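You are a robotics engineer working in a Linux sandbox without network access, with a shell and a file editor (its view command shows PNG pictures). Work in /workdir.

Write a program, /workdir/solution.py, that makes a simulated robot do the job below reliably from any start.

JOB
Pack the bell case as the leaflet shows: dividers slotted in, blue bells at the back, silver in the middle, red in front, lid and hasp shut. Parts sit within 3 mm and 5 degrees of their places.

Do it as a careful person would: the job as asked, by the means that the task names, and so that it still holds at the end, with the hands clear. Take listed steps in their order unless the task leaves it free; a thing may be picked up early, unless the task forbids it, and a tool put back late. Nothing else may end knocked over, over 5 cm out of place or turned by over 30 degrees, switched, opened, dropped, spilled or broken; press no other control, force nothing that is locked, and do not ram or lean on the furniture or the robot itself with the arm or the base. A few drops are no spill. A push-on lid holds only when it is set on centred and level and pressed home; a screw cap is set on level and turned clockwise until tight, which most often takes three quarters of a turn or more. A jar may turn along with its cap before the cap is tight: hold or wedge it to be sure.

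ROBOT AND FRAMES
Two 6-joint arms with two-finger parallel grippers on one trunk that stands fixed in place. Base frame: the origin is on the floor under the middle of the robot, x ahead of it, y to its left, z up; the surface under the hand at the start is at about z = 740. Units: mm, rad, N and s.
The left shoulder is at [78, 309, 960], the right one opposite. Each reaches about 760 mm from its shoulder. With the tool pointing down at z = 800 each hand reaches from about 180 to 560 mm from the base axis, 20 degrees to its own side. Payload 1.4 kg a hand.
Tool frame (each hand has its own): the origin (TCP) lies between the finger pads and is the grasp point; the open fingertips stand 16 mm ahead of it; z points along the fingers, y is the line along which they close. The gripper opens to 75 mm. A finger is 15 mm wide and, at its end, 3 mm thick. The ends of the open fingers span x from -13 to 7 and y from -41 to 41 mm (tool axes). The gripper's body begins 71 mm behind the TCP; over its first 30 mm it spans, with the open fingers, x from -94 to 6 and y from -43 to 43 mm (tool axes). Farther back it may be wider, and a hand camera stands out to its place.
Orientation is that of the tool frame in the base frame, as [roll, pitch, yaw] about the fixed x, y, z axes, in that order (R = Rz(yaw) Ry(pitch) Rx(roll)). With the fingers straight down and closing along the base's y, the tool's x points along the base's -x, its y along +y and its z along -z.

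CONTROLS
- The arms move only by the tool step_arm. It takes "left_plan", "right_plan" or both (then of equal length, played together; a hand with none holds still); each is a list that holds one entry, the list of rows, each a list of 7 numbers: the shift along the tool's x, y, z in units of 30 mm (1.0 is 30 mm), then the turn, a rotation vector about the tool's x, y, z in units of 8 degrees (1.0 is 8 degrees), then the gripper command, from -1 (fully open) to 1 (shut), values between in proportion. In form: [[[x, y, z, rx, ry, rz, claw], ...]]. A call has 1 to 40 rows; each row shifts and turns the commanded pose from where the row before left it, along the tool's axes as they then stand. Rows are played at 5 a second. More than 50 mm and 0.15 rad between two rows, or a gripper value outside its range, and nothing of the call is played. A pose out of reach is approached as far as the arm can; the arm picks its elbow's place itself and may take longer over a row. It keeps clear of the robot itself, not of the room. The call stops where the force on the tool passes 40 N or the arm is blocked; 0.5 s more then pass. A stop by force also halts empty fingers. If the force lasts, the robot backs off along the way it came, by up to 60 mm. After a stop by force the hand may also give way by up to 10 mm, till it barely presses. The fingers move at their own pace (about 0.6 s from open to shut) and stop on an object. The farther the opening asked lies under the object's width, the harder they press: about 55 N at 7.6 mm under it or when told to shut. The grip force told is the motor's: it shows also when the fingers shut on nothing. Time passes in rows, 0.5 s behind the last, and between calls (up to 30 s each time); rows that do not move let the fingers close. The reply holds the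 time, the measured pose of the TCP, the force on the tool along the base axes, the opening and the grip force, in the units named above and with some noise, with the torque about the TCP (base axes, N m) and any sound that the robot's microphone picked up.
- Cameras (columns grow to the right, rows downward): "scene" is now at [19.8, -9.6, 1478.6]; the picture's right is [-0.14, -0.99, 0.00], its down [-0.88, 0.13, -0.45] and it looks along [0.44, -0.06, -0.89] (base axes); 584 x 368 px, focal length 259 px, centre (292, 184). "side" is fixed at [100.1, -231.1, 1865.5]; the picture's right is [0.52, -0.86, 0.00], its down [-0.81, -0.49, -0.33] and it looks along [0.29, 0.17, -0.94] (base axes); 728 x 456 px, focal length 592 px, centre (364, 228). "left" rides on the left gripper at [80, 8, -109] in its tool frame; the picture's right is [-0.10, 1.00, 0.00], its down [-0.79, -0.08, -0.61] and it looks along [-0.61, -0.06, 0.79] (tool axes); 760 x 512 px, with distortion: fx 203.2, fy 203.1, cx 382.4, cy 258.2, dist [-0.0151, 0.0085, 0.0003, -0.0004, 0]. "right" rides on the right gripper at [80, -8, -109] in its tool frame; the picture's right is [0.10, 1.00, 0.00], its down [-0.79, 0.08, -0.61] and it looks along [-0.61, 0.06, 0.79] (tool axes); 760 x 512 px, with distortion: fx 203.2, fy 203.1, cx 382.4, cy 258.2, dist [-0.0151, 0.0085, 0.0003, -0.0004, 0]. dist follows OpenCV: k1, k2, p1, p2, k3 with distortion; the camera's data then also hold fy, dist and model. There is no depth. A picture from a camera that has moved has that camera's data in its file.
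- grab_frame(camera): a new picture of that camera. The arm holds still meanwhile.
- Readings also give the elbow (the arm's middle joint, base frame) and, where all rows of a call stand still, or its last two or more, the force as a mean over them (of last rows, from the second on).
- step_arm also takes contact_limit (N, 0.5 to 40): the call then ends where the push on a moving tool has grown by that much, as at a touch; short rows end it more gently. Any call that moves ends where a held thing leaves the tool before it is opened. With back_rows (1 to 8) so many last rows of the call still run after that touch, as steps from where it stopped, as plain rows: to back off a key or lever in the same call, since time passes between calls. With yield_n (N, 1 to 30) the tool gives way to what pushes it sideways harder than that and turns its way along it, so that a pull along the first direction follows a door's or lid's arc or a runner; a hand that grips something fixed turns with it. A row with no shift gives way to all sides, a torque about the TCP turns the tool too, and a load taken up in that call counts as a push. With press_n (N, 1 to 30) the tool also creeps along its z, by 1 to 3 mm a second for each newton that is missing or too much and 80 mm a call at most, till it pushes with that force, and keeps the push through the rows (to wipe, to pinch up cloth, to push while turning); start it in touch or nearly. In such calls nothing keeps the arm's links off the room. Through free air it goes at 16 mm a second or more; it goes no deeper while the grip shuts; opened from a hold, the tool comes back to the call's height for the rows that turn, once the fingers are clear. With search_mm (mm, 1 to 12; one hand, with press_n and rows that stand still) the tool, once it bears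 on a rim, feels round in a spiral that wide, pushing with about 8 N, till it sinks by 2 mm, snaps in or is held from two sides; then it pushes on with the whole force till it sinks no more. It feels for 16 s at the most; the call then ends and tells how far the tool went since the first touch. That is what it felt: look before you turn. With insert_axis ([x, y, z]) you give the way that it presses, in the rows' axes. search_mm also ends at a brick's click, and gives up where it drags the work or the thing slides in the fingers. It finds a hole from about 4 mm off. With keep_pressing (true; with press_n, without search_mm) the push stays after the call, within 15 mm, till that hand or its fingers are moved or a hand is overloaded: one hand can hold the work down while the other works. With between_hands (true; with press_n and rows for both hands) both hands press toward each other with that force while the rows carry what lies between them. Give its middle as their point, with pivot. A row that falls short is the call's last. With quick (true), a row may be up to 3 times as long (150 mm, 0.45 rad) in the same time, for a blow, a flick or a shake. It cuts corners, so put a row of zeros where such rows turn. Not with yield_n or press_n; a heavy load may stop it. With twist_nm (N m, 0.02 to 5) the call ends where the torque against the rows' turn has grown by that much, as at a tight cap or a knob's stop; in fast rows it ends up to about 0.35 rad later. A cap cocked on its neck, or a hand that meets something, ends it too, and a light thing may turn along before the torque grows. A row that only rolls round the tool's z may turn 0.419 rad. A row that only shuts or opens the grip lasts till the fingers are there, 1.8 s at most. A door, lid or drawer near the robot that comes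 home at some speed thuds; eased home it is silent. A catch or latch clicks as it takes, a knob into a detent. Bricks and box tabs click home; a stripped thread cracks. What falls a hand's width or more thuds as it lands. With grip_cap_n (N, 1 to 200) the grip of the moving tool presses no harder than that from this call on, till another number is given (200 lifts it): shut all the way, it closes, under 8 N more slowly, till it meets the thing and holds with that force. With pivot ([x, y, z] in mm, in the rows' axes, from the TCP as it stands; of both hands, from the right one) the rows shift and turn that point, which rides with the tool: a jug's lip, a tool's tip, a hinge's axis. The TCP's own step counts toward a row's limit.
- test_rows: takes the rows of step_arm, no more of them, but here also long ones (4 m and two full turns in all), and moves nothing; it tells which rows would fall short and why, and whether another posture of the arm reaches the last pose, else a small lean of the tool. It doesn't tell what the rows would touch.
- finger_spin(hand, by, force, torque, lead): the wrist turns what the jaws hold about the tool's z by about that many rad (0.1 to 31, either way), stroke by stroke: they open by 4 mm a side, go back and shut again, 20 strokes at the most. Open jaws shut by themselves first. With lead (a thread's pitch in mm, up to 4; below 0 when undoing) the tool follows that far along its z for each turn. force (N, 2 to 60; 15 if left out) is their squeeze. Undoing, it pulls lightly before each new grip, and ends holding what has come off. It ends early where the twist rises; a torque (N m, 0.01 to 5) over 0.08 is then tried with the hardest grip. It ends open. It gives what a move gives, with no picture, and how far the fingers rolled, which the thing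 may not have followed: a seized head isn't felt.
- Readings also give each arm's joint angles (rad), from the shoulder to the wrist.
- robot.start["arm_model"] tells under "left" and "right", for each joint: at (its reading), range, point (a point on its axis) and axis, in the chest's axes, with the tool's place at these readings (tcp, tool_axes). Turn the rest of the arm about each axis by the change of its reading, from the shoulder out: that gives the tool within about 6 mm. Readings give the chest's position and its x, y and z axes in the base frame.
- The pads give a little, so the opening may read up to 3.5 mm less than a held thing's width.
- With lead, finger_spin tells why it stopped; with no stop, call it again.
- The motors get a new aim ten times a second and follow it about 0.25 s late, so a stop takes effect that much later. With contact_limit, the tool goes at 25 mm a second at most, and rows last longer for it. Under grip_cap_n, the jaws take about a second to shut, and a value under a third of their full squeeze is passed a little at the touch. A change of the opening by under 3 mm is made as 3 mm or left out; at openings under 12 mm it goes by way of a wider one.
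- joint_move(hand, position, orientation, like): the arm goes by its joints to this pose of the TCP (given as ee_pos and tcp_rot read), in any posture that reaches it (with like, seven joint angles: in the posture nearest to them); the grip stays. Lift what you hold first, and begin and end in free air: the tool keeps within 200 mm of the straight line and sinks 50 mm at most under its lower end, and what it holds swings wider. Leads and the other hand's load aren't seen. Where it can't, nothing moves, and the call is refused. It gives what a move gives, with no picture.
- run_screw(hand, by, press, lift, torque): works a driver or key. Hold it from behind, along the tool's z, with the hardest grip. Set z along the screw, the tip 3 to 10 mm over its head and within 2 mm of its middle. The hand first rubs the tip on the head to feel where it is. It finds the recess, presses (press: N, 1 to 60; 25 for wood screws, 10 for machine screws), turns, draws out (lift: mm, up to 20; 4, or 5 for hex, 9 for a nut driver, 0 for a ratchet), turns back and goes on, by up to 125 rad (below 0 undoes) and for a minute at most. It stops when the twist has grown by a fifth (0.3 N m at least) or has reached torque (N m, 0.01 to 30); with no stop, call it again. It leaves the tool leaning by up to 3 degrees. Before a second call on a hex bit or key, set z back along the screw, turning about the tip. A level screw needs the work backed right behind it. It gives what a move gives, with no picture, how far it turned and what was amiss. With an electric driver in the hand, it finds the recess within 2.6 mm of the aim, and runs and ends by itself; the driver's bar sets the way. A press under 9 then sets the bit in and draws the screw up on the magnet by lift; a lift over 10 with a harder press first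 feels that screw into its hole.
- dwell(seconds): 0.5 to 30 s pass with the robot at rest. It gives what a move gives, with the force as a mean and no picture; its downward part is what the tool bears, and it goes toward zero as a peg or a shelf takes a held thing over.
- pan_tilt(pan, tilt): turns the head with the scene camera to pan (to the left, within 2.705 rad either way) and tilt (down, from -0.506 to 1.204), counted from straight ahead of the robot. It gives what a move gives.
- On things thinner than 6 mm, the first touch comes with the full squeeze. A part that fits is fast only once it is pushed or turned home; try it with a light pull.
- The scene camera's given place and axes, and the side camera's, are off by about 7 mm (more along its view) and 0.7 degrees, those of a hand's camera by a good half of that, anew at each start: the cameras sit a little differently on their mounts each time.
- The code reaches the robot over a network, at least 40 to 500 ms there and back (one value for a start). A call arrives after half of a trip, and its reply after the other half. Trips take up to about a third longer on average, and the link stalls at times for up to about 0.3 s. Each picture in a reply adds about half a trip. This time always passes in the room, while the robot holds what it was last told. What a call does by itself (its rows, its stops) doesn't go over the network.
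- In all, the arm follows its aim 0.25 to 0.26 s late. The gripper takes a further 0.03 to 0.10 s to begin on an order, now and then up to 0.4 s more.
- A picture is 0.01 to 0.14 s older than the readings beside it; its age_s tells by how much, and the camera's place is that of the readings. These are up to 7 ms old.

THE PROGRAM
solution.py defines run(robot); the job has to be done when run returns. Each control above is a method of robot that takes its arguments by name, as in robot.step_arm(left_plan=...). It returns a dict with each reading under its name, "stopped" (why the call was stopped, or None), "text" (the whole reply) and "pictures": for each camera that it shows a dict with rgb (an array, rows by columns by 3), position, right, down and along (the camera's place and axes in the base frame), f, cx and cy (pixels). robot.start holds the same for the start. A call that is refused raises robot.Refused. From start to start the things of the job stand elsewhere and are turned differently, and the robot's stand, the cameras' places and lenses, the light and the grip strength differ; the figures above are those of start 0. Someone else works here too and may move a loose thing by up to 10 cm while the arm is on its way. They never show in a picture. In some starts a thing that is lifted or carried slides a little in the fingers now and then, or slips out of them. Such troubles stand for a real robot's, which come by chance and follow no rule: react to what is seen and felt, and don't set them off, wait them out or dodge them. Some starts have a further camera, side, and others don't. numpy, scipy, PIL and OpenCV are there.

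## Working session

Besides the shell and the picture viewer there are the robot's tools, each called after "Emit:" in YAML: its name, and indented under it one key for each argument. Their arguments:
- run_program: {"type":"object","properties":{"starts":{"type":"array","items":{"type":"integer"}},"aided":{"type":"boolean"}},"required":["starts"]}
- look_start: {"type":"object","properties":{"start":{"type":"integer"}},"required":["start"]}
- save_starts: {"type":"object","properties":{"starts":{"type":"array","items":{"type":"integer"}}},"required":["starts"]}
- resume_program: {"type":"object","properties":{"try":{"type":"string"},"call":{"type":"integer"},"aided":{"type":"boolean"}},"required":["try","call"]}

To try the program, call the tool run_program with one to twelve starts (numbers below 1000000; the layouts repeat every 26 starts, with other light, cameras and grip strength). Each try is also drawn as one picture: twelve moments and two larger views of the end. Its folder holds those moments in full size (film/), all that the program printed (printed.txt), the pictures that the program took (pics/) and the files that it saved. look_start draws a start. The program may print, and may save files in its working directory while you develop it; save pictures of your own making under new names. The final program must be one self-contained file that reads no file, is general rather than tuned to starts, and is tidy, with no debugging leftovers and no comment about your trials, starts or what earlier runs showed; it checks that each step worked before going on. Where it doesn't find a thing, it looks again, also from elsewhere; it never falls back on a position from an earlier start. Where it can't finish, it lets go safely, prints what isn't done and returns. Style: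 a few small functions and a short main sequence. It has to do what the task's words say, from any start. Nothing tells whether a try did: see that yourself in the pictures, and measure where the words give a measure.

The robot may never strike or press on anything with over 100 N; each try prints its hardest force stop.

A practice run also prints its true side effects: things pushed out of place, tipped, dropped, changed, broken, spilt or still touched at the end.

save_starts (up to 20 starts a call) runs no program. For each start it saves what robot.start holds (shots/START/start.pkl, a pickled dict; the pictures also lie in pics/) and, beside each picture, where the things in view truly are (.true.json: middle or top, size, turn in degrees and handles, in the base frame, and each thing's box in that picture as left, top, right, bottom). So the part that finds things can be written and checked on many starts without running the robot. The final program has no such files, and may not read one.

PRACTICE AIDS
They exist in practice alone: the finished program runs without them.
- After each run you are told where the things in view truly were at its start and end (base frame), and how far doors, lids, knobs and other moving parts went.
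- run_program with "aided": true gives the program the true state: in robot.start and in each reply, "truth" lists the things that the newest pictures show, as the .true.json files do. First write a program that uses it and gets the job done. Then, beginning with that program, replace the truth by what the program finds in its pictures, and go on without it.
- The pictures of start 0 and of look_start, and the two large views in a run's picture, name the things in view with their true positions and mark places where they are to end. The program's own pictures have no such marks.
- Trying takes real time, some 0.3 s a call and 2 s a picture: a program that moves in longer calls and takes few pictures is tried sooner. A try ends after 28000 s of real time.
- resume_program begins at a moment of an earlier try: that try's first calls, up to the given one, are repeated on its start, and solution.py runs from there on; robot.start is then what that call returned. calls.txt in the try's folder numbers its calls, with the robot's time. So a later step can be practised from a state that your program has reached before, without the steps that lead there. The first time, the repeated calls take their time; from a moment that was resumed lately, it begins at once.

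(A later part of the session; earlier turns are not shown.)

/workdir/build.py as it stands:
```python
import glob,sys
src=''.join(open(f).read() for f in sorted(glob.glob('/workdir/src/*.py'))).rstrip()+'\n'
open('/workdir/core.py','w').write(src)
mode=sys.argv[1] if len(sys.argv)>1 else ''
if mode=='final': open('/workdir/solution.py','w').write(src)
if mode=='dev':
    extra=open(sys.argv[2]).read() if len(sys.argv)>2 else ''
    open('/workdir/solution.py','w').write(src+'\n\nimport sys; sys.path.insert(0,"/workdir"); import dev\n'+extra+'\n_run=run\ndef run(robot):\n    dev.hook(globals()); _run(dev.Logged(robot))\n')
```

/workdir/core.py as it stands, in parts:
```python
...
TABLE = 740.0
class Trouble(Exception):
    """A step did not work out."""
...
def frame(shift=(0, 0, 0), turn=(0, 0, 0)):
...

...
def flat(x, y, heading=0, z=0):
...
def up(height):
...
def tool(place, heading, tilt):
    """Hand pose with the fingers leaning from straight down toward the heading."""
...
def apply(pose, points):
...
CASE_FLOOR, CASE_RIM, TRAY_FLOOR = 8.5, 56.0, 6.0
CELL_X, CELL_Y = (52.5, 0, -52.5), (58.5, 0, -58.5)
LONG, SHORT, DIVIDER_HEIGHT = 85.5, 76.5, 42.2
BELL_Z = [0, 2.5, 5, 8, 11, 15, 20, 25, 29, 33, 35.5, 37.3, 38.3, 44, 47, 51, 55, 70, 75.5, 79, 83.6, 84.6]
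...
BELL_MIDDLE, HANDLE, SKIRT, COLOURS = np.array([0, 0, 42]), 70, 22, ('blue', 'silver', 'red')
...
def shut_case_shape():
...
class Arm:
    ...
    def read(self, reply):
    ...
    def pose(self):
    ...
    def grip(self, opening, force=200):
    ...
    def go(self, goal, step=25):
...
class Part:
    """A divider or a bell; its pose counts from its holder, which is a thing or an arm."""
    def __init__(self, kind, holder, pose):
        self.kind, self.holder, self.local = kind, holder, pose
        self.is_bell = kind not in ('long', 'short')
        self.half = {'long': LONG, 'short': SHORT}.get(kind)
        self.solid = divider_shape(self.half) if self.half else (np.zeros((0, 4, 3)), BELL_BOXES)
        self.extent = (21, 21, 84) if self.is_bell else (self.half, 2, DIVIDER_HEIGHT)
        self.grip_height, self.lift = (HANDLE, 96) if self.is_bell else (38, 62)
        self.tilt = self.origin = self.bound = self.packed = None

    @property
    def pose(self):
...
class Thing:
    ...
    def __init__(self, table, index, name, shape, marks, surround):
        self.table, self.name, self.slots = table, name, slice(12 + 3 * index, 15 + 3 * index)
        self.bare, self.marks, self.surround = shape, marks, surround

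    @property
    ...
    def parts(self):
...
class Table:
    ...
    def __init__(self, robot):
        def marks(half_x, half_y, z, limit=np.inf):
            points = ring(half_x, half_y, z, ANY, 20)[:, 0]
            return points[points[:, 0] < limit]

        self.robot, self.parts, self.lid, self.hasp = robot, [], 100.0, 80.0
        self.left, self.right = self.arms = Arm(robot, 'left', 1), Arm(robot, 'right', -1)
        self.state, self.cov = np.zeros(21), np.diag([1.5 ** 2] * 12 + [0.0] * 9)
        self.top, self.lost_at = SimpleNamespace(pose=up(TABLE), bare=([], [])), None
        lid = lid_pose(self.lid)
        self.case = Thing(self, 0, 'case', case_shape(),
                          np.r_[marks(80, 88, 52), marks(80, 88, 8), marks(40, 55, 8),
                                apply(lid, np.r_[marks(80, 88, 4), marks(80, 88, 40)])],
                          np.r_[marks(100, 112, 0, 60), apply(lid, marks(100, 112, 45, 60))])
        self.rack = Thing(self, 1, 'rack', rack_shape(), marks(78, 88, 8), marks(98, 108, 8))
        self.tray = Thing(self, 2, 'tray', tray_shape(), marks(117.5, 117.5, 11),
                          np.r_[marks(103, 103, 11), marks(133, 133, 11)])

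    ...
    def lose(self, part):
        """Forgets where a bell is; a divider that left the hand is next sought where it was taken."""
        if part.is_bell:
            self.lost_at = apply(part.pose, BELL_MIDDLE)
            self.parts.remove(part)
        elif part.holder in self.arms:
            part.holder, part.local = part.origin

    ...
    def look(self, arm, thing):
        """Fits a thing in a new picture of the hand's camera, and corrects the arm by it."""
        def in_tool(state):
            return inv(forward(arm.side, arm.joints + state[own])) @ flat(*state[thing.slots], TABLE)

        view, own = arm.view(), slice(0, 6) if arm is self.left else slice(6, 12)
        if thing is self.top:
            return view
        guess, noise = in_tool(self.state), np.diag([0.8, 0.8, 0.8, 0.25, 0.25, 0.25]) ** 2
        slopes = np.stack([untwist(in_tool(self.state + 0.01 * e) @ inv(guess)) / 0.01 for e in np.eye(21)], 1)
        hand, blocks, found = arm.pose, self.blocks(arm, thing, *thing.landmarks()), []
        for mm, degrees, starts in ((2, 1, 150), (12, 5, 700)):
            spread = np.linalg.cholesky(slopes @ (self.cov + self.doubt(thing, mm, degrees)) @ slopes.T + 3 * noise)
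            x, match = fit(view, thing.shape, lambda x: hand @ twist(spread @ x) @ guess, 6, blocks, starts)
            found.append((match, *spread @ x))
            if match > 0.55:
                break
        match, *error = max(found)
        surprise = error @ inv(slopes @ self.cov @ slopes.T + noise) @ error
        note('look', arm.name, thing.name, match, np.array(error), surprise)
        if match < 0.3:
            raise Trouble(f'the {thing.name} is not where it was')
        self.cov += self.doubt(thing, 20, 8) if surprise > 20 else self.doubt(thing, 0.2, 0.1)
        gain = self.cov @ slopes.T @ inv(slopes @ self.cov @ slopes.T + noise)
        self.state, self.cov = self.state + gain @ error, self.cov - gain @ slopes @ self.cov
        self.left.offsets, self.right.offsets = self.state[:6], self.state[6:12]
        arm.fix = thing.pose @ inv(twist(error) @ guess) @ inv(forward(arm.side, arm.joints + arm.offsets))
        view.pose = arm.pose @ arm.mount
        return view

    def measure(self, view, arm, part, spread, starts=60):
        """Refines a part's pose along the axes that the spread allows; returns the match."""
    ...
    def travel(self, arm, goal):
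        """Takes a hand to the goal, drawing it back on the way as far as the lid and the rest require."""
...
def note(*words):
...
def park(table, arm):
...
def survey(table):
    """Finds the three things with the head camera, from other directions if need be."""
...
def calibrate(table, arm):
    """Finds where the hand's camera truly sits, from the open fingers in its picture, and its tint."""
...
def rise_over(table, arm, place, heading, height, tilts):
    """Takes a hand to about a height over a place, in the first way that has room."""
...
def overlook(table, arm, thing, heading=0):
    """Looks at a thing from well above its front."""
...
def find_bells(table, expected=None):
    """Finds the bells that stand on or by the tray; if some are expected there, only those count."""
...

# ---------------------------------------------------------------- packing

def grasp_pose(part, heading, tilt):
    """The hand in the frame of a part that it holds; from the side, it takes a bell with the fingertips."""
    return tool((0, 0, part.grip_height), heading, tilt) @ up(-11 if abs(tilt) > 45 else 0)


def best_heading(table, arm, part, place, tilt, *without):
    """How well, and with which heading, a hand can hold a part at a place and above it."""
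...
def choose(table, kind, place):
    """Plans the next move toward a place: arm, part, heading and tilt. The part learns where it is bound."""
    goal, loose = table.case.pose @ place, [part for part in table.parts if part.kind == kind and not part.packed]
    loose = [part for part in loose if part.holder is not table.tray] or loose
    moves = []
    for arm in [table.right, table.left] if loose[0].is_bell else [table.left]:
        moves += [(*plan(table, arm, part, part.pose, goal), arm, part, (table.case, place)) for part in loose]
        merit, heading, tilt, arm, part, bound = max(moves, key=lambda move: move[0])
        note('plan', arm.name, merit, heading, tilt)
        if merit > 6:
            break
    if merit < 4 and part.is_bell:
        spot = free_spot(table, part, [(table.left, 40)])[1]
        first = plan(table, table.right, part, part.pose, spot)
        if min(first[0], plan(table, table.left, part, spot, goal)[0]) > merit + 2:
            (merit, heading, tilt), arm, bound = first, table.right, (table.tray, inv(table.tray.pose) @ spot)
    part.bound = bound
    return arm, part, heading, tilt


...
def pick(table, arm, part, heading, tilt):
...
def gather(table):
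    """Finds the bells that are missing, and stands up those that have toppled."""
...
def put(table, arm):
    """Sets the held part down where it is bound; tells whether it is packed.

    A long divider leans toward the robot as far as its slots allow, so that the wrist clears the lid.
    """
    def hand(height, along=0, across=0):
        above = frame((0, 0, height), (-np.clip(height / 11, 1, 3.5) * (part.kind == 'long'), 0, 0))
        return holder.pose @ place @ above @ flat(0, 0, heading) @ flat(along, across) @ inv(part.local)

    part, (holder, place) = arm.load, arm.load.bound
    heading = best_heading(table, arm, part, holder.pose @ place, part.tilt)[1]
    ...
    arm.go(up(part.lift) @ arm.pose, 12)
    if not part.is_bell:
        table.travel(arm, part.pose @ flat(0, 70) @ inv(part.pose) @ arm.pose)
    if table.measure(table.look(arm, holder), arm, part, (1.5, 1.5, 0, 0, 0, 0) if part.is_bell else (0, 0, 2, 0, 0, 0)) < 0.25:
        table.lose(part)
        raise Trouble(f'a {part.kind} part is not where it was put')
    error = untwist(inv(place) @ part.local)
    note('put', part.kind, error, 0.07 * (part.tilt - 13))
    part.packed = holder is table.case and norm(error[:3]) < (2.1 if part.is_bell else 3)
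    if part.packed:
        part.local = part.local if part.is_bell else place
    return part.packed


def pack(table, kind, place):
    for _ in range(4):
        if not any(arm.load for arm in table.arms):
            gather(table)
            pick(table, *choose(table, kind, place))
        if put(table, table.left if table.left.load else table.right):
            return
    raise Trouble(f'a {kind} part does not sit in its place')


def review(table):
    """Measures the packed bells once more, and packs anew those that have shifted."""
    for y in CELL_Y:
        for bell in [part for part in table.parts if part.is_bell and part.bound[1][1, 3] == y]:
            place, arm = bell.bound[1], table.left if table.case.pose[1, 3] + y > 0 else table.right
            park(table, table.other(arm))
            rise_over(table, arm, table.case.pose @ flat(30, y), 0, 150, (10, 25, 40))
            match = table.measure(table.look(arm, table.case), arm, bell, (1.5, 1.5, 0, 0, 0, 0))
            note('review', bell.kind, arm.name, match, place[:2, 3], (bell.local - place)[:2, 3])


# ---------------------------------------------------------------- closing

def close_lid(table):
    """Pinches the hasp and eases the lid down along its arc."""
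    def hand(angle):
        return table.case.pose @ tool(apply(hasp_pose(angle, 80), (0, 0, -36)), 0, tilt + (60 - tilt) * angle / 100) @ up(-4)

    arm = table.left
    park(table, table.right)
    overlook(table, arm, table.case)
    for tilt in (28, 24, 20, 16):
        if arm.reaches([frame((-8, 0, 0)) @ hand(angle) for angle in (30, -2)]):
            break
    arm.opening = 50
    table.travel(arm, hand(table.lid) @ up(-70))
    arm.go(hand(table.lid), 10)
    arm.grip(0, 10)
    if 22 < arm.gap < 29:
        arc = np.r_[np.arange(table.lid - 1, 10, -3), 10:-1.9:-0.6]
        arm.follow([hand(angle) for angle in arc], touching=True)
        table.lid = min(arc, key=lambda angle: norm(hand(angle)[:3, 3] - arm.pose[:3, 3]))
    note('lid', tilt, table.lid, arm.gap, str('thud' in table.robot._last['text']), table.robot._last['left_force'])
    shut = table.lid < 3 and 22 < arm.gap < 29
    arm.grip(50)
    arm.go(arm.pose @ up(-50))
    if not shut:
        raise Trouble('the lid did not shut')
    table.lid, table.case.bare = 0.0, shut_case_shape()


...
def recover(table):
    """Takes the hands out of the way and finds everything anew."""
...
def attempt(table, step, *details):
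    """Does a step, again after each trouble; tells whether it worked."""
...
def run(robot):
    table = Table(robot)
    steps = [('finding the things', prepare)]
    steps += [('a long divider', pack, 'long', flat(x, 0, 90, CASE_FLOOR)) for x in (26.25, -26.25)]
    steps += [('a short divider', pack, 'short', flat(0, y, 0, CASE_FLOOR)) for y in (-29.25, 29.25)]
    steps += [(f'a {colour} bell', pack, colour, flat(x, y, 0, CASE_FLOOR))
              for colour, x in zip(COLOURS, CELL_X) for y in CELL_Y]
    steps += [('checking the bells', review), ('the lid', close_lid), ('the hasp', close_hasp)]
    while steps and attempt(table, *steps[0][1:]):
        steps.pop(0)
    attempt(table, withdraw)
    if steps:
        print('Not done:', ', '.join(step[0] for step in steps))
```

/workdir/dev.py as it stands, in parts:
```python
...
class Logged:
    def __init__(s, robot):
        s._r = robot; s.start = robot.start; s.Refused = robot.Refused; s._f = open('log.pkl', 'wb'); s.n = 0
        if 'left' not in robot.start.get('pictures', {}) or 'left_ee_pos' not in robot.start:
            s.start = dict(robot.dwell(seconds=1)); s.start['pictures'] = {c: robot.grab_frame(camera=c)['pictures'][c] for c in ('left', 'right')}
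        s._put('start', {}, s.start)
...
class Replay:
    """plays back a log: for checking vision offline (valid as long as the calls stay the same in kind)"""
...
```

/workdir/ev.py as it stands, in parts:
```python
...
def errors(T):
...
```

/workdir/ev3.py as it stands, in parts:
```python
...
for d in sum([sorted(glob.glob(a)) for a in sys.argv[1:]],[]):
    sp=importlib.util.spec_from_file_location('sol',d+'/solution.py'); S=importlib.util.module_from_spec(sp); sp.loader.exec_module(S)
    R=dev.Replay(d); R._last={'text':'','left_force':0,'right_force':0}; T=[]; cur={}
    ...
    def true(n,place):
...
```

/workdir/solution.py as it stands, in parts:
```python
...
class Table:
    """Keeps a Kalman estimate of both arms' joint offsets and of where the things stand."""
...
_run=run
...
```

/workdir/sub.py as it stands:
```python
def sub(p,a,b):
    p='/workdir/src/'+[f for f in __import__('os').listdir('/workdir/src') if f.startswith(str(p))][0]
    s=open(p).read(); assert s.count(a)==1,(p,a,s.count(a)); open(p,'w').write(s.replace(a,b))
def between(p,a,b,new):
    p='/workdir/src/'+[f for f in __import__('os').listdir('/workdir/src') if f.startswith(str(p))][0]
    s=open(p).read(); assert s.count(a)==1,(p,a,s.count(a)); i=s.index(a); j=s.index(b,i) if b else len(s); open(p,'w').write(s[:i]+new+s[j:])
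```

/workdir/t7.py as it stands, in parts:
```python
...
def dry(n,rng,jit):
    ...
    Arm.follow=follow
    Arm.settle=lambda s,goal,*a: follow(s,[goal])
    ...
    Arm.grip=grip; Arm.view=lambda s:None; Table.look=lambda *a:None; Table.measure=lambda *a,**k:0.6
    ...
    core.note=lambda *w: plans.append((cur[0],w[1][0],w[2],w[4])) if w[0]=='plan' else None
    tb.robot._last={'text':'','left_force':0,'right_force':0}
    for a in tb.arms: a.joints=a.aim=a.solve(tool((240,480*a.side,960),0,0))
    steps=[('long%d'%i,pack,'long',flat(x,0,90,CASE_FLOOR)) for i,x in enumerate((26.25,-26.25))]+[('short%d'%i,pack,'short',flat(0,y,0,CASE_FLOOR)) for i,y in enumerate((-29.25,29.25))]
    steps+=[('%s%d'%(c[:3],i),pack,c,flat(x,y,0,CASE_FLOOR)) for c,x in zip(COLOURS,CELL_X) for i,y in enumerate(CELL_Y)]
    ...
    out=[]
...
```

Emit:
resume_program:
  try: "031_start9"
  call: 464
  aided: true

```text
start 9: the program ran to its end; ended at 1040 s after 144 calls; force stops 0; side effects: none; picture: runs/032_start9/film.png
truly, at the start (base frame, mm): bell case middle [423.0, 152.0, 768.0], turned -89.0 degrees; long divider middle [459.0, 454.0, 767.0], turned -77.0 degrees; short divider middle [381.0, 436.0, 767.0], turned -77.0 degrees; long divider middle [420.0, 445.0, 767.0], turned -77.0 degrees; short divider middle [342.0, 427.0, 767.0], turned -77.0 degrees; blue souvenir bell middle [460.0, -140.0, 788.0], turned 90.0 degrees; blue souvenir bell middle [310.0, -215.0, 788.0], turned 90.0 degrees; blue souvenir bell middle [385.0, -65.0, 788.0], turned 90.0 degrees; silver souvenir bell middle [310.0, -65.0, 788.0], turned 90.0 degrees; silver souvenir bell middle [460.0, -215.0, 788.0], turned 90.0 degrees; silver souvenir bell middle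 [385.0, -140.0, 788.0], turned 90.0 degrees; red souvenir bell middle [385.0, -215.0, 788.0], turned 90.0 degrees; red souvenir bell middle [460.0, -65.0, 788.0], turned 90.0 degrees; red souvenir bell middle [310.0, -140.0, 788.0], turned 90.0 degrees; brass hasp middle [557.0, 154.0, 991.0], turned to 80.0 degrees (shut 0.0, open 100.0); bell case lid middle [561.0, 154.0, 877.0], turned to 100.0 degrees (shut 0.0, open 100.0)
truly, at the end (base frame, mm): bell case middle [423.0, 152.0, 768.0], turned -89.0 degrees; long divider middle [453.0, 152.0, 769.0], turned 91.0 degrees; short divider middle [428.0, 122.0, 769.0], turned -179.0 degrees; long divider middle [401.0, 152.0, 769.0], turned 91.0 degrees; short divider middle [427.0, 181.0, 769.0], turned -179.0 degrees; blue souvenir bell middle [481.0, 93.0, 790.0], turned 163.0 degrees; blue souvenir bell middle [478.0, 153.0, 790.0], turned 141.0 degrees; blue souvenir bell middle [480.0, 211.0, 790.0], turned 101.0 degrees; silver souvenir bell middle [426.0, 211.0, 790.0], turned 117.0 degrees; silver souvenir bell middle [429.0, 95.0, 790.0], turned 115.0 degrees; silver souvenir bell middle [427.0, 151.0, 790.0], turned 92.0 degrees; red souvenir bell middle [373.0, 209.0, 790.0], turned 152.0 degrees; red souvenir bell middle [377.0, 93.0, 790.0], turned 116.0 degrees; red souvenir bell middle [376.0, 151.0, 790.0], turned 67.0 degrees; bell case lid middle [561.0, 154.0, 877.0], turned to 100.0 degrees (shut 0.0, open 100.0); brass hasp middle [557.0, 154.0, 991.0], turned to 80.0 degrees (shut 0.0, open 100.0)
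truly, parts that move: brass hasp turns from 0 (shut) to 100 (open) degrees: 80 at the start, 80 to 80 on the way, 80 at the end; bell case lid turns from 0 (shut) to 100 (open) degrees: 100 at the start, 100 to 100 on the way, 100 at the end
out of reach for the right arm
the right arm fell short
out of reach for the right arm
```

Emit:
resume_program:
  try: "031_start14"
  call: 471
  aided: true

```text
start 14: the program ran to its end; ended at 1120 s after 159 calls; force stops 0; side effects: none; picture: runs/033_start14/film.png
truly, at the start (base frame, mm): bell case middle [441.0, -25.0, 768.0], turned -106.0 degrees; long divider middle [460.0, 242.0, 767.0], turned -94.0 degrees; short divider middle [380.0, 247.0, 767.0], turned -94.0 degrees; long divider middle [420.0, 245.0, 767.0], turned -94.0 degrees; short divider middle [340.0, 250.0, 767.0], turned -94.0 degrees; blue souvenir bell middle [466.0, -279.0, 788.0], turned 95.0 degrees; blue souvenir bell middle [323.0, -367.0, 788.0], turned 95.0 degrees; blue souvenir bell middle [385.0, -211.0, 788.0], turned 95.0 degrees; silver souvenir bell middle [310.0, -217.0, 788.0], turned 95.0 degrees; silver souvenir bell middle [473.0, -354.0, 788.0], turned 95.0 degrees; silver souvenir bell middle [392.0, -286.0, 788.0], turned 95.0 degrees; red souvenir bell middle [398.0, -360.0, 788.0], turned 95.0 degrees; red souvenir bell middle [460.0, -204.0, 788.0], turned 95.0 degrees; red souvenir bell middle [317.0, -292.0, 788.0], turned 95.0 degrees; souvenir bell tray middle [392.0, -286.0, 747.0], turned -85.0 degrees; brass hasp middle [570.0, -62.0, 991.0], turned to 80.0 degrees (shut 0.0, open 100.0)
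truly, at the end (base frame, mm): bell case middle [443.0, -26.0, 768.0], turned -106.0 degrees; long divider middle [472.0, -35.0, 769.0], turned -106.0 degrees; short divider middle [439.0, -55.0, 769.0], turned -16.0 degrees; long divider middle [421.0, -20.0, 769.0], turned -106.0 degrees; short divider middle [454.0, 1.0, 769.0], turned -16.0 degrees; blue souvenir bell middle [483.0, -97.0, 790.0], turned 152.0 degrees; blue souvenir bell middle [513.0, 15.0, 790.0], turned 139.0 degrees; blue souvenir bell middle [497.0, -42.0, 790.0], turned 55.0 degrees; silver souvenir bell middle [448.0, -27.0, 790.0], turned 80.0 degrees; silver souvenir bell middle [431.0, -83.0, 790.0], turned 127.0 degrees; silver souvenir bell middle [464.0, 29.0, 790.0], turned 143.0 degrees; red souvenir bell middle [413.0, 43.0, 790.0], turned 151.0 degrees; red souvenir bell middle [382.0, -68.0, 790.0], turned 101.0 degrees; red souvenir bell middle [397.0, -13.0, 790.0], turned 120.0 degrees; bell case lid middle [576.0, -64.0, 877.0], turned to 100.0 degrees (shut 0.0, open 100.0); brass hasp middle [572.0, -63.0, 991.0], turned to 80.0 degrees (shut 0.0, open 100.0)
truly, parts that move: brass hasp turns from 0 (shut) to 100 (open) degrees: 80 at the start, 80 to 80 on the way, 80 at the end; bell case lid turns from 0 (shut) to 100 (open) degrees: 100 at the start, 100 to 100 on the way, 100 at the end
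```

```bash
cd /workdir && cat > rv2.py <<'E'
import sys,glob,re,numpy as np,dev
from ev import errors
np.set_printoptions(precision=2,suppress=True,linewidth=200)
R=[]
for d in ('runs/032_start9','runs/033_start14'):
    L=dev.read(d); E={}
    for n,k,r in L:
        if n=='grab_frame' and any(t['name']=='bell case' for t in r.get('truth',[])): E.update(errors(r['truth']))
    for l in open(d+'/notes.txt'):
        if ' rev ' in l:
            w=l.split(); v=[float(x) for x in re.findall(r'-?\d+\.\d+',l)]; e=E[(round(v[7]/52.5),round(v[8]/58.5))]
            R.append((w[2]=='left',int(w[3]),*v[:9],v[9]-e[1],v[10]-e[2]))
R=np.array(R,float)  # left,open,x,y,h,eye(5:8),match,px,py,ex,ey
for px in (52.5,0,-52.5):
  for op in (26,75):
    for x in (30,90):
      r=R[(R[:,9]==px)&(R[:,1]==op)&(R[:,2]==x)]; g=r[r[:,8]>0.3]
      print(px,op,x,len(r),'match>.3: %d'%len(g),'eye',r[:,5:8].mean(0).round(),'err',g[:,11:].mean(0),g[:,11:].std(0),'max',np.abs(g[:,11:]).max(0) if len(g) else '')
for lo,hi in ((0,.1),(.1,.2),(.2,.3),(.3,.4),(.4,.5),(.5,1)):
    g=R[(R[:,8]>lo)&(R[:,8]<=hi)]; print(lo,len(g),g[:,11:].std(0),np.percentile(np.hypot(*g[:,11:].T),(50,90,99)) if len(g) else '')
for h in (-45,0,45):
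  for y in (58,-58):
    r=R[(R[:,4]==h)&(R[:,3]==y)&(R[:,2]==30)&(R[:,1]==75)]
    print(h,y,np.array([[r[(r[:,9]==px)&(r[:,10]==py),8].mean() for py in (58.5,0,-58.5)] for px in (52.5,0,-52.5)]).ravel())
E
python3 rv2.py
```

```text
52.5 26 30 72 match>.3: 47 eye [-121.00   -9.00  218.00] err [-0.65 -0.04] [0.71 0.52] max [2.52 1.80]
52.5 26 90 69 match>.3: 65 eye [-79.00 -18.00 184.00] err [-0.56 -0.14] [0.51 0.52] max [1.56 1.84]
52.5 75 30 69 match>.3: 35 eye [-118.00  -10.00  221.00] err [-0.74 -0.11] [0.94 0.45] max [4.92 0.88]
52.5 75 90 69 match>.3: 65 eye [-85.00 -19.00 173.00] err [-0.61 -0.05] [0.42 0.52] max [1.42 1.68]
0 26 30 72 match>.3: 56 eye [-121.00   -9.00  218.00] err [-0.50  0.05] [0.60 0.39] max [3.08 1.07]
0 26 90 69 match>.3: 65 eye [-79.00 -18.00 184.00] err [-0.14  0.02] [0.23 0.47] max [0.70 1.84]
0 75 30 69 match>.3: 52 eye [-118.00  -10.00  221.00] err [-0.52  0.07] [0.66 0.38] max [2.48 0.82]
0 75 90 69 match>.3: 66 eye [-85.00 -19.00 173.00] err [-0.22  0.08] [0.39 0.55] max [2.30 1.67]
-52.5 26 30 72 match>.3: 60 eye [-121.00   -9.00  218.00] err [-0.54  0.14] [0.51 0.44] max [1.80 2.06]
-52.5 26 90 69 match>.3: 56 eye [-79.00 -18.00 184.00] err [-0.44  0.15] [0.50 0.37] max [1.54 0.99]
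-52.5 75 30 69 match>.3: 54 eye [-118.00  -10.00  221.00] err [-0.52  0.18] [0.52 0.34] max [2.04 0.89]
-52.5 75 90 69 match>.3: 55 eye [-85.00 -19.00 173.00] err [-0.50  0.14] [0.47 0.42] max [1.49 0.99]
0 0 [nan nan] 
0.1 3 [2.11 0.99] [3.10 3.37 3.43]
0.2 37 [1.16 1.09] [0.88 2.73 6.12]
0.3 138 [0.68 0.50] [0.65 1.63 2.67]
0.4 211 [0.49 0.52] [0.64 1.41 1.98]
0.5 327 [0.54 0.41] [0.57 1.22 2.09]
-45 58 [0.00 0.00 0.00 0.48 0.00 0.00 0.37 0.27 0.24]
-45 -58 [0.51 0.53 0.38 0.51 0.48 0.45 0.43 0.44 0.42]
0 58 [0.22 0.17 0.24 0.41 0.46 0.39 0.41 0.40 0.39]
0 -58 [0.47 0.25 0.24 0.46 0.52 0.47 0.47 0.49 0.43]
45 58 [0.24 0.56 0.47 0.43 0.47 0.48 0.46 0.38 0.27]
45 -58 [0.00 0.00 0.38 0.00 0.14 0.43 0.52 0.47 0.43]
numpy/_core/_methods.py:222: RuntimeWarning: Degrees of freedom <= 0 for slice
  ret = _var(a, axis=axis, dtype=dtype, out=out, ddof=ddof,
numpy/_core/_methods.py:180: RuntimeWarning: invalid value encountered in divide
  arrmean = um.true_divide(arrmean, div, out=arrmean,
numpy/_core/_methods.py:211: RuntimeWarning: invalid value encountered in divide
  ret = um.true_divide(
```

```bash
cd /workdir && cat > e5.py <<'E'
from sub import *
between(60,"def pack(table, kind, place):","# ---------------------------------------------------------------- closing",'''def review(table):
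    """Measures the packed bells from three sides; those that have shifted count as loose again."""
    arm, finds = table.left, {part: [] for part in table.parts if part.is_bell and part.packed}
    park(table, table.right)
    for y, heading in ((58, 45), (0, 0), (-58, -45)):
        rise_over(table, arm, table.case.pose @ flat(90, y), heading, 130, (0, 12, 25, 40))
        view = table.look(arm, table.case)
        for bell, found in finds.items():
            bell.local = bell.bound[1]
            found.append((max(table.measure(view, arm, bell, (2.5, 2.5, 0, 0, 0, 0)) - 0.2, 0.01), bell.local))
    for bell, found in finds.items():
        weights, poses = zip(*found)
        bell.local = np.average(poses, 0, weights)
        bell.packed = norm((bell.local - bell.bound[1])[:3, 3]) < 2.6
        note('review', bell.kind, np.array(weights) * 100, bell.bound[1][:2, 3], (bell.local - bell.bound[1])[:2, 3])
    table.shaken = False


def pack(table, count):
    """Fills that many of the places, in the leaflet's order."""
    for _ in range(9):
        gaps = [(kind, place) for kind, place in PLACES[:count]
                if not any(part.packed and part.bound[1] is place for part in table.parts)]
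        if gaps:
            if not any(arm.load for arm in table.arms):
                gather(table)
                pick(table, *choose(table, *gaps[0]))
            put(table, table.left if table.left.load else table.right)
        elif table.shaken:
            review(table)
        else:
            return
    raise Trouble('a part does not sit in its place')


''')
sub(60,'''    """Sets the held part down where it is bound; tells whether it is packed.
''','''    """Sets the held part down where it is bound, and measures whether it sits there.
''')
between(60,"    part.packed = holder is table.case and norm(error[:3])","def review(",'''    part.packed = holder is table.case and norm(error[:3]) < (min(2.1 + 0.2 * part.tries, 2.7) if part.is_bell else 3)
    part.tries += holder is table.case
    if part.packed and not part.is_bell:
        part.local = place


''')
sub(50,"        self.tilt = self.origin = self.bound = self.packed = None\n","        self.tilt = self.origin = self.bound = None\n        self.packed, self.tries = False, 0\n")
sub(60,'''    loose = [part for part in loose if part.holder is not table.tray] or loose
''','''    loose = ([part for part in loose if norm((part.pose - goal)[:2, 3]) < 20]
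             or [part for part in loose if part.holder is not table.tray] or loose)
''')
sub(50,'''            self.parts.remove(part)
''','''            self.shaken |= norm(self.lost_at[:2] - self.case.pose[:2, 3]) < 150
            self.parts.remove(part)
''')
sub(50,"self.top, self.lost_at = SimpleNamespace(pose=up(TABLE), bare=([], [])), None","self.top, self.lost_at, self.shaken = SimpleNamespace(pose=up(TABLE), bare=([], [])), None, False")
between(60,"    steps = [('finding the things', prepare)]","    while steps and",'''    steps = [('finding the things', prepare)]
    steps += [(f'{kind} {"bell" if kind in COLOURS else "divider"}', pack, index + 1)
              for index, (kind, _) in enumerate(PLACES)]
    steps += [('lid', close_lid), ('hasp', close_hasp)]
''')
sub(20,"CELL_X, CELL_Y = (52.5, 0, -52.5), (58.5, 0, -58.5)\n","")
sub(60,'''# ---------------------------------------------------------------- packing
''','''# ---------------------------------------------------------------- packing

PLACES = ([('long', flat(x, 0, 90, CASE_FLOOR)) for x in (26.25, -26.25)]
          + [('short', flat(0, y, 0, CASE_FLOOR)) for y in (-29.25, 29.25)]
          + [(colour, flat(x, y, 0, CASE_FLOOR)) for colour, x in zip(COLOURS, (52.5, 0, -52.5)) for y in (58.5, 0, -58.5)])

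''')
E
python3 e5.py && python3 build.py dev && python3 - <<'E'
s=open('t7.py').read()
i=s.index("    steps=[('long%d'"); j=s.index("    out=[]")
s=s[:i]+"    steps=[('%s%d'%(k[:3] if k in COLOURS else k,i+1),pack,i+1) for i,(k,p) in enumerate(PLACES)]+[('review',review),('lid',close_lid),('hasp',close_hasp),('end',withdraw)]\n"+s[j:]
open('t7.py','w').write(s)
E
export OMP_NUM_THREADS=1; time (python3 t7.py 1 2 $(seq 0 12) > /tmp/a.txt 2>&1 & python3 t7.py 2 2 $(seq 13 25) > /tmp/b.txt 2>&1; wait); cat /tmp/a.txt /tmp/b.txt | sed 's/lid\[j[0-9]* c99 b-4 e[0-9]*\]//; s/long1\[j17 c[0-3] b[0-9]* e[4-9][0-9]\] l[0-9]*:[0-9]//' | cut -c1-420
```

```text
0 rack[ 46. -15.] | blu7[j26 c-1 b18 e52] r40:2 r40:2 
1 rack[ 56. -19.] |   hasp[j17 c2 b8 e143]
2 tray[ 30. -57.] | 
3 rack[-22.  64.] | long1[j18 c2 b106 e72] l15:3 
4 tray[-43.  30.] |  blu7[j46 c-13 b56 e71] r24:-23 l40:-11 sil8[j43 c-7 b33 e78] r24:-23 l24:12
5 case[ 97. -12.] | long1[j17 c1 b65 e42] l42:-2 short3[j-11 c-25 b104 e14] l5:-24 blu7[j-11 c-50 b122 e14] r40:-42 l40:-40 sil8[j19 c-22 b54 e44] r24:-23 l24:13 sil9[j35 c0 b87 e60] r24:-23 l40:8 sil10[j-11 c-18 b130 e14] r40:-31 l40:-30 red11[j28 c-20 b69 e53] r24:-23 l24:13 red13[j17 c-6 b51 e69] r40:-6 r40:-6 r40:-6 l40:3 lid[j3 c99 b88 e30]
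6 case[-55. -14.] |  hasp[j17 c7 b-3 e105]
7 tray[70. 18.] |  
8 tray[ 45. -61.] | 
9 rack[-6. 90.] |  
10 rack[-85.  -6.] | 
11 rack[53. 71.] | 
12 case[80. 45.] | long1[j5 c-0 b96 e38] l42:-7 blu7[j11 c-6 b17 e36] r24:-23 l40:-20 r24:-23 l40:0 red11[j23 c-0 b69 e48] r24:-23 l24:12 lid[j10 c99 b99 e35]
13 tray[64. 41.] | 
14 case[53. 19.] | long1[j-11 c-20 b89 e14] l5:-23 blu7[j23 c-26 b24 e62] r40:-23 r40:-23 sil8[j19 c-23 b14 e61] r40:9
15 case[-73.  33.] |  hasp[j17 c2 b-12 e79]
16 rack[ 79. -17.] | 
17 rack[23. 56.] | long1[j12 c2 b107 e44] l5:3
18 rack[-93.  -6.] | 
19 tray[36. 29.] | 
20 tray[ 43. -51.] |  
21 rack[10. 45.] |  hasp[j17 c2 b-13 e69]
22 tray[80. 20.] | 
23 rack[ 72. -54.] | 
24 rack[24. 45.] |  
25 tray[31. 27.] | 
real	4m40.922s
user	8m32.257s
sys	0m0.214s
```

```bash
cd /workdir && cat > jumps.py <<'E'
import sys,glob,dev,numpy as np
for d in sum([sorted(glob.glob(a)) for a in sys.argv[1:]],[]):
    try: L=dev.read(d)
    except Exception: continue
    last={}; out=[]; hand=None; known=[]
    for i,(n,k,r) in enumerate(L):
        if 'left_ee_pos' in r: hand=(np.round(r['left_ee_pos']).astype(int).tolist(),np.round(r['right_ee_pos']).astype(int).tolist())
        if n not in('grab_frame','start'): continue
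        for t in r.get('truth',[]):
            c=np.array(t['centre'])
            if t['name'] in ('bell case','divider tray','souvenir bell tray'):
                if t['name'] in last and np.linalg.norm(c-last[t['name']][1])>9: out.append((last[t['name']][0],i,t['name'],last[t['name']][1].tolist(),c.tolist(),t['yaw'],hand))
                last[t['name']]=(i,c)
            elif t['name'].endswith('souvenir bell') and c[2]<789 and 'slip' not in d:
                if not any(np.linalg.norm(c-q)<8 for q in known):
                    known.append(c)
                    if len(known)>9: out.append((i,t['name'][:4],c.tolist()))
    if out: print(d,out)
E
python3 jumps.py 'runs/00*' 'runs/01*' 'runs/02[0-5]*' 'runs/029*' 'runs/031*' | cut -c1-600
```

```text
runs/005_start10 [(28, 30, 'bell case', [454.0, 16.0, 768.0], [382.0, 7.0, 768.0], -83.0, ([429, 13, 851], [240, -481, 956]))]
runs/010_start0 [(35, 38, 'bell case', [451.0, 61.0, 768.0], [461.0, 59.0, 768.0], -87.0, ([354, 54, 788], [240, -480, 958])), (62, 64, 'bell case', [503.0, 60.0, 768.0], [418.0, 66.0, 768.0], -88.0, ([322, 62, 802], [240, -480, 958]))]
runs/015_start0 [(229, 'blue', [347.0, -190.0, 788.0]), (244, 'blue', [409.0, -187.0, 759.0])]
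runs/019_start6 [(137, 'blue', [471.0, -204.0, 788.0])]
runs/020_start9 [(195, 198, 'bell case', [424.0, 152.0, 768.0], [434.0, 147.0, 768.0], -83.0, ([486, 208, 921], [242, -481, 961])), (326, 329, 'bell case', [453.0, 142.0, 768.0], [464.0, 140.0, 768.0], -67.0, ([494, 213, 920], [242, -481, 961]))]
runs/022_start12 [(236, 'blue', [436.0, -50.0, 788.0])]
runs/022_start4 [(207, 'blue', [342.0, -196.0, 788.0])]
runs/029_start0 [(234, 'blue', [384.0, -137.0, 788.0])]
runs/031_start19 [(200, 'blue', [346.0, -198.0, 788.0])]
```

```bash
cd /workdir && python3 - <<'E'
import dev,numpy as np
np.set_printoptions(precision=0,suppress=True,linewidth=200)
for d in ('runs/005_start10','runs/005_start14'):
  L=dev.read(d); print(d)
  for i in range(22,34):
    if i>=len(L): break
    n,k,r=L[i]
    if n=='grab_frame': print(i,list(r['pictures']),[(t['centre'],t['yaw']) for t in r['truth'] if t['name']=='bell case'])
    else: print(i,n,len(k.get('left_plan',[[]])[0]),np.array(r['left_ee_pos']),np.degrees(r['left_tcp_rot']),r['left_force'],r['stopped'],'%.1f'%r['clock'],[l for l in r['text'].split('\n') if 'sound' in l or 'thud' in l])
E
```

```text
runs/005_start10
22 step_arm 14 [460. 270. 831.] [-180.    0.   72.] [-2.6, 0.7, 0.8] None 25.6 []
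23 ['left'] [([454.0, 16.0, 768.0], -82.0)]
24 step_arm 4 [476. 264. 811.] [180.  14.  72.] [-3.4, -1.2, -0.8] None 27.2 []
25 ['left'] [([454.0, 16.0, 768.0], -82.0)]
26 step_arm 8 [458. 272. 897.] [-180.    5.  117.] [-1.6, -0.1, -0.3] None 29.6 []
27 step_arm 9 [394.   8. 892.] [-180.   15.  168.] [-3.1, 2.1, 0.2] None 32.1 []
28 ['left'] [([454.0, 16.0, 768.0], -82.0)]
29 step_arm 11 [429.  13. 851.] [180.  10.  98.] [-2.9, 2.3, 0.0] None 35.1 []
30 ['left'] [([382.0, 7.0, 768.0], -83.0)]
31 step_arm 14 [430.  13. 847.] [-180.   20. -172.] [2.8, -1.9, 0.4] None 38.7 []
32 ['left'] [([382.0, 7.0, 768.0], -83.0)]
33 step_arm 4 [396.  10. 894.] [ 179.   19. -172.] [0.1, 0.4, -1.6] None 40.3 []
runs/005_start14
22 step_arm 14 [400. 245. 831.] [180.   0.  86.] [-2.0, 1.1, 0.0] None 29.8 []
23 ['left'] [([441.0, -25.0, 768.0], -106.0)]
24 step_arm 4 [419. 244. 812.] [-180.   14.   86.] [-2.9, -0.2, 0.4] None 31.6 []
25 ['left'] [([441.0, -25.0, 768.0], -106.0)]
26 step_arm 8 [400. 245. 897.] [-180.    5.  131.] [0.1, 0.2, -1.1] None 34.3 []
27 step_arm 9 [383.  -9. 891.] [-180.   15.  144.] [-0.5, 2.3, -0.3] None 36.9 []
28 ['left'] [([441.0, -25.0, 768.0], -106.0)]
29 step_arm 11 [416. -18. 851.] [180.  10.  74.] [-3.6, 2.4, -0.6] None 40.0 []
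30 ['left'] [([441.0, -25.0, 768.0], -106.0)]
31 step_arm 14 [415. -18. 847.] [-180.   19.  164.] [2.2, -3.2, -0.3] None 43.9 []
32 ['left'] [([441.0, -25.0, 768.0], -106.0)]
33 step_arm 4 [384.  -9. 897.] [-180.   20.  164.] [1.6, -2.7, 0.1] None 45.7 []
```

```bash
cd /workdir && cat > t8.py <<'E'
"""false matches: replays a run; at some looks, tries the look with the thing's belief shifted"""
import sys,dev,copy,numpy as np,importlib.util
d=sys.argv[1]; sp=importlib.util.spec_from_file_location('sol',d+'/solution.py'); S=importlib.util.module_from_spec(sp); sp.loader.exec_module(S)
R=dev.Replay(d); R._last={'text':'','left_force':0,'right_force':0}; rng=np.random.default_rng(0); got=[]; true={}; false={}
S.note=lambda *w: got.append(w[3]) if w[0]=='look' else None
ol=S.Table.look
def look(t,arm,thing):
    n=R.n
    if thing is not t.top and rng.random()<0.25:
      for k in range(2):
        keep=(t.state.copy(),t.cov.copy(),arm.fix.copy(),arm.joints.copy()); a=rng.uniform(0,6.28); r=rng.uniform(20,100)
        t.state=t.state.copy(); t.state[thing.slots]+=[r*np.cos(a),r*np.sin(a),rng.normal()*3]; rel0=S.inv(S.flat(*keep[0][thing.slots],740))@arm.pose
        try: ol(t,arm,thing); e=np.linalg.norm((S.inv(thing.pose)@arm.pose-rel0)[:3,3])
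        except S.Trouble: e=99
        false.setdefault(thing.name,[]).append((r,got[-1],e))
        t.state,t.cov,arm.fix,arm.joints=keep; t.left.offsets,t.right.offsets=t.state[:6],t.state[6:12]; R.n=n
    v=ol(t,arm,thing)
    if thing is not t.top: true.setdefault(thing.name,[]).append(got[-1])
    return v
S.Table.look=look
try: S._run(R)
except Exception as e: print('ended',repr(e))
np.set_printoptions(precision=2,suppress=True,linewidth=200)
for k in true:
    f=np.array(false.get(k,[(0,0,0)])); w=f[f[:,2]>8]
    print(d,k,'true min/5%/med',np.percentile(true[k],(0,5,50)),'| shifted',len(f),'found',(f[:,2]<=8).sum(),'wrong matches',np.sort(w[:,1])[-6:])
E
export OMP_NUM_THREADS=1; (python3 t8.py runs/031_start10 > /tmp/a.txt 2>&1 & python3 t8.py runs/031_start11 > /tmp/b.txt 2>&1; wait); cat /tmp/a.txt /tmp/b.txt | cut -c1-250; for t in case rack tray; do cat runs/029*/notes.txt runs/031*/notes.txt runs/022*/notes.txt runs/028*/notes.txt | grep " look .* $t " | awk '{print $5}' | sort -n | awk -v t=$t '{a[NR]=$1} END{print t,NR,a[1],a[2],a[3],a[int(NR*.01)+1],a[int(NR*.05)],a[int(NR/2)]}'; done
```

```text
runs/031_start10 tray true min/5%/med [0.4  0.42 0.46] | shifted 6 found 1 wrong matches [0.13 0.17 0.18 0.28 0.36]
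runs/031_start10 rack true min/5%/med [0.5  0.53 0.58] | shifted 4 found 0 wrong matches [0.14 0.24 0.46 0.5 ]
runs/031_start10 case true min/5%/med [0.6  0.63 0.7 ] | shifted 32 found 11 wrong matches [0.33 0.34 0.35 0.37 0.42 0.71]
runs/031_start11 tray true min/5%/med [0.42 0.43 0.49] | shifted 4 found 1 wrong matches [0.1  0.12 0.15]
runs/031_start11 rack true min/5%/med [0.57 0.59 0.66] | shifted 4 found 3 wrong matches [0.31]
runs/031_start11 case true min/5%/med [0.56 0.64 0.71] | shifted 34 found 7 wrong matches [0.37 0.38 0.39 0.39 0.44 0.45]
case 870 0.45 0.50 0.51 0.52 0.56 0.69
rack 120 0.45 0.47 0.48 0.47 0.50 0.60
tray 184 0.34 0.34 0.35 0.34 0.40 0.51
```

```bash
cd /workdir && cat > e6.py <<'E'
from sub import *
sub(50,"        self.bare, self.marks, self.surround = shape, marks, surround\n","        self.bare, self.marks, self.surround, self.usual_match = shape, marks, surround, 0\n")
sub(50,'''        if match < 0.3:
            raise Trouble(f'the {thing.name} is not where it was')
''','''        if match < max(0.3, 0.68 * thing.usual_match):
            thing.usual_match = 0
            raise Trouble(f'the {thing.name} is not where it was')
        thing.usual_match = (thing.usual_match + match) / 2
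''')
sub(60,"    table.lid, table.case.bare = 0.0, shut_case_shape()","    table.lid, table.case.bare, table.case.usual_match = 0.0, shut_case_shape(), 0")
sub(60,"    part.bound = bound\n","    if merit < -15:\n        raise Trouble(f'no hand can take a {kind} part to its place')\n    part.bound = bound\n")
E
python3 e6.py; cat > x_slip2.py <<'E'
def tru(table):
    r=table.robot.grab_frame(camera='scene')['truth']; t=next((t for t in r if t['name']=='bell case'),None)
    C=flat(*t['centre'][:2],t['yaw']+90,740)@frame((3.7,0,0))
    return [(t['name'][0],t['tilt'],apply(inv(C),t['centre']).round().astype(int).tolist()) for t in r if t['name'].endswith('souvenir bell') and norm(apply(inv(C),t['centre'])[:2])<170]
def run(robot):
    table = Table(robot); rng=np.random.default_rng(int(robot.start['left_ee_pos'][0]*10))
    for arm in table.arms: arm.grip(26); arm.go(up(40)@arm.pose); arm.go(tool((240, 480 * arm.side, 960), 0, 0)); arm.grip(75)
    survey(table); calibrate(table,table.right); find_bells(table); park(table,table.right); calibrate(table,table.left)
    for kind,place in PLACES[:4]:
        p=Part(kind,table.case,place); p.packed=True; p.bound=(table.case,place); table.parts.append(p)
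    overlook(table,table.left,table.case)
    for count in range(5,14):
        kind,place=PLACES[count-1]; n=robot.n
        if count in (6,8,9,11,13):
            arm,part,h,t=choose(table,kind,place)
            if part.bound[0] is table.case:
              try:
                pick(table,arm,part,h,t); h=best_heading(table,arm,part,table.case.pose@place,t)[1]
                G=table.case.pose@place@flat(0,0,h,96)@inv(part.local); table.travel(arm,G); table.look(arm,table.case)
                off=rng.normal(size=2)*(3 if count%2 else 10); dz=rng.uniform(0,40)
                arm.go(frame((*off,-dz))@G); arm.grip(26)
              except Trouble as e: print(e)
              recover(table); print(n,'dropped',kind,place[:2,3],off.round(),round(96-dz),tru(table)); note('TRUTH')
        if not attempt(table,pack,count): print('FAILED',count); break
        if robot.n-n>45: print('   calls',robot.n-n)
    for arm in table.arms: park(table,arm)
    print(tru(table))
E
python3 build.py dev x_slip2.py; for s in 10 17; do grep " put short" runs/031_start$s/notes.txt | tail -1; done
```

```text
137 put short [ 0.0  0.0 -0.1  0.0  0.0  0.0] 1.50
138 put short [ 0.0  0.0 -0.1  0.0  0.0  0.0] 1.50
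```

Emit:
resume_program:
  try: "031_start17"
  call: 138
  aided: true

```text
start 17: the program crashed; ended at 258 s after 0 calls; force stops 0; side effects: none; picture: runs/034_start17/film.png
truly, at the start (base frame, mm): bell case middle [447.0, 153.0, 768.0], turned -90.0 degrees; long divider middle [508.0, 424.0, 767.0], turned -78.0 degrees; short divider middle [430.0, 407.0, 767.0], turned -78.0 degrees; long divider middle [469.0, 415.0, 767.0], turned -78.0 degrees; short divider middle [391.0, 399.0, 767.0], turned -78.0 degrees; blue souvenir bell middle [519.0, -141.0, 788.0], turned 87.0 degrees; blue souvenir bell middle [366.0, -209.0, 788.0], turned 87.0 degrees; blue souvenir bell middle [447.0, -63.0, 788.0], turned 87.0 degrees; silver souvenir bell middle [372.0, -59.0, 788.0], turned 87.0 degrees; silver souvenir bell middle [515.0, -216.0, 788.0], turned 87.0 degrees; silver souvenir bell middle [444.0, -138.0, 788.0], turned 87.0 degrees; red souvenir bell middle [441.0, -213.0, 788.0], turned 87.0 degrees; red souvenir bell middle [522.0, -66.0, 788.0], turned 87.0 degrees; red souvenir bell middle [369.0, -134.0, 788.0], turned 87.0 degrees; brass hasp middle [582.0, 154.0, 991.0], turned to 80.0 degrees (shut 0.0, open 100.0); bell case lid middle [585.0, 154.0, 877.0], turned to 100.0 degrees (shut 0.0, open 100.0)
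truly, at the end (base frame, mm): bell case middle [448.0, 153.0, 768.0], turned -90.0 degrees; long divider middle [478.0, 153.0, 769.0], turned 90.0 degrees; short divider middle [452.0, 124.0, 769.0], turned 180.0 degrees; long divider middle [425.0, 153.0, 769.0], turned 90.0 degrees; short divider middle [451.0, 183.0, 769.0], turned -180.0 degrees; blue souvenir bell middle [519.0, -141.0, 788.0], turned 87.0 degrees; blue souvenir bell middle [366.0, -209.0, 788.0], turned 87.0 degrees; blue souvenir bell middle [447.0, -63.0, 788.0], turned 87.0 degrees; silver souvenir bell middle [372.0, -59.0, 788.0], turned 87.0 degrees; silver souvenir bell middle [515.0, -216.0, 788.0], turned 87.0 degrees; silver souvenir bell middle [444.0, -138.0, 788.0], turned 87.0 degrees; red souvenir bell middle [441.0, -213.0, 788.0], turned 87.0 degrees; red souvenir bell middle [522.0, -66.0, 788.0], turned 87.0 degrees; red souvenir bell middle [369.0, -134.0, 788.0], turned 87.0 degrees; bell case lid middle [586.0, 154.0, 877.0], turned to 100.0 degrees (shut 0.0, open 100.0); divider tray middle [444.0, 410.0, 753.0], turned -78.0 degrees
truly, parts that move: brass hasp turns from 0 (shut) to 100 (open) degrees: 80 at the start, 80 to 80 on the way, 80 at the end; bell case lid turns from 0 (shut) to 100 (open) degrees: 100 at the start, 100 to 100 on the way, 100 at the end
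Traceback (most recent call last):
  File "solution.py", line 1390, in run
    dev.hook(globals()); _run(dev.Logged(robot))
                         ~~~~^^^^^^^^^^^^^^^^^^^
  File "solution.py", line 1365, in run
    table = Table(robot); rng=np.random.default_rng(int(robot.start['left_ee_pos'][0]*10))
  File "solution.py", line 649, in __init__
    self.left, self.right = self.arms = Arm(robot, 'left', 1), Arm(robot, 'right', -1)
                                                               ~~~^^^^^^^^^^^^^^^^^^^^
  File "solution.py", line 475, in __init__
    self.told_mount = inv(forward(side, self.joints)) @ View(robot.start['pictures'][name]).pose
                                                             ~~~~~~~~~~~~~~~~~~~~~~~^^^^^^
KeyError: 'right'
```

```bash
cd /workdir && sed -i "s/if 'left' not in robot.start.get('pictures', {}) or/if not {'left', 'right'} <= set(robot.start.get('pictures', {})) or/" dev.py && grep -n "<= set" dev.py | cut -c1-120
```

```text
6:        if not {'left', 'right'} <= set(robot.start.get('pictures', {})) or 'left_ee_pos' not in robot.start:
```

Emit:
resume_program:
  try: "031_start17"
  call: 138
  aided: true

```text
start 17: the program ran to its end; ended at 927 s after 326 calls; force stops 0; side effects: none; picture: runs/035_start17/film.png
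truly, at the start (base frame, mm): bell case middle [447.0, 153.0, 768.0], turned -90.0 degrees; long divider middle [508.0, 424.0, 767.0], turned -78.0 degrees; short divider middle [430.0, 407.0, 767.0], turned -78.0 degrees; long divider middle [469.0, 415.0, 767.0], turned -78.0 degrees; short divider middle [391.0, 399.0, 767.0], turned -78.0 degrees; blue souvenir bell middle [519.0, -141.0, 788.0], turned 87.0 degrees; blue souvenir bell middle [366.0, -209.0, 788.0], turned 87.0 degrees; blue souvenir bell middle [447.0, -63.0, 788.0], turned 87.0 degrees; silver souvenir bell middle [372.0, -59.0, 788.0], turned 87.0 degrees; silver souvenir bell middle [515.0, -216.0, 788.0], turned 87.0 degrees; silver souvenir bell middle [444.0, -138.0, 788.0], turned 87.0 degrees; red souvenir bell middle [441.0, -213.0, 788.0], turned 87.0 degrees; red souvenir bell middle [522.0, -66.0, 788.0], turned 87.0 degrees; red souvenir bell middle [369.0, -134.0, 788.0], turned 87.0 degrees; brass hasp middle [582.0, 154.0, 991.0], turned to 80.0 degrees (shut 0.0, open 100.0); bell case lid middle [585.0, 154.0, 877.0], turned to 100.0 degrees (shut 0.0, open 100.0)
truly, at the end (base frame, mm): bell case middle [448.0, 153.0, 768.0], turned -90.0 degrees; long divider middle [478.0, 153.0, 769.0], turned 90.0 degrees; short divider middle [452.0, 124.0, 769.0], turned 180.0 degrees; long divider middle [425.0, 153.0, 769.0], turned 90.0 degrees; short divider middle [451.0, 183.0, 769.0], turned -180.0 degrees; blue souvenir bell middle [504.0, 94.0, 790.0], turned 173.0 degrees; blue souvenir bell middle [504.0, 212.0, 790.0], turned 138.0 degrees; blue souvenir bell middle [503.0, 154.0, 790.0], turned 105.0 degrees; silver souvenir bell middle [466.0, 231.0, 793.0],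 turned 112.0 degrees; silver souvenir bell middle [515.0, -216.0, 788.0], turned 87.0 degrees; silver souvenir bell middle [444.0, -138.0, 788.0], turned 87.0 degrees; red souvenir bell middle [441.0, -213.0, 788.0], turned 87.0 degrees; red souvenir bell middle [522.0, -66.0, 788.0], turned 87.0 degrees; red souvenir bell middle [369.0, -134.0, 788.0], turned 87.0 degrees; divider tray middle [444.0, 410.0, 753.0], turned -78.0 degrees
truly, parts that move: brass hasp turns from 0 (shut) to 100 (open) degrees: 80 at the start, 80 to 80 on the way, 80 at the end; bell case lid turns from 0 (shut) to 100 (open) degrees: 100 at the start, 100 to 100 on the way, 100 at the end
   calls 51
74 dropped blue [52.5  0. ] [-13.   3.] 66 [('b', 0, [52, 59, 50]), ('b', 0, [52, 4, 50])]
   calls 101
213 dropped silver [ 0.  58.5] [-10.  -1.] 82 [('b', 0, [52, -59, 50]), ('b', 0, [52, 59, 50]), ('b', 0, [51, 1, 50]), ('s', 40, [14, 78, 53])]
300 Trouble: a silver bell lies where no hand can take it
306 Trouble: a silver bell lies where no hand can take it
310 Trouble: a silver bell lies where no hand can take it
314 Trouble: a silver bell lies where no hand can take it
318 Trouble: a silver bell lies where no hand can take it
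322 Trouble: a silver bell lies where no hand can take it
FAILED 8
[('b', 0, [52, -59, 50]), ('b', 0, [52, 59, 50]), ('b', 0, [51, 1, 50]), ('s', 40, [14, 78, 53])]
```

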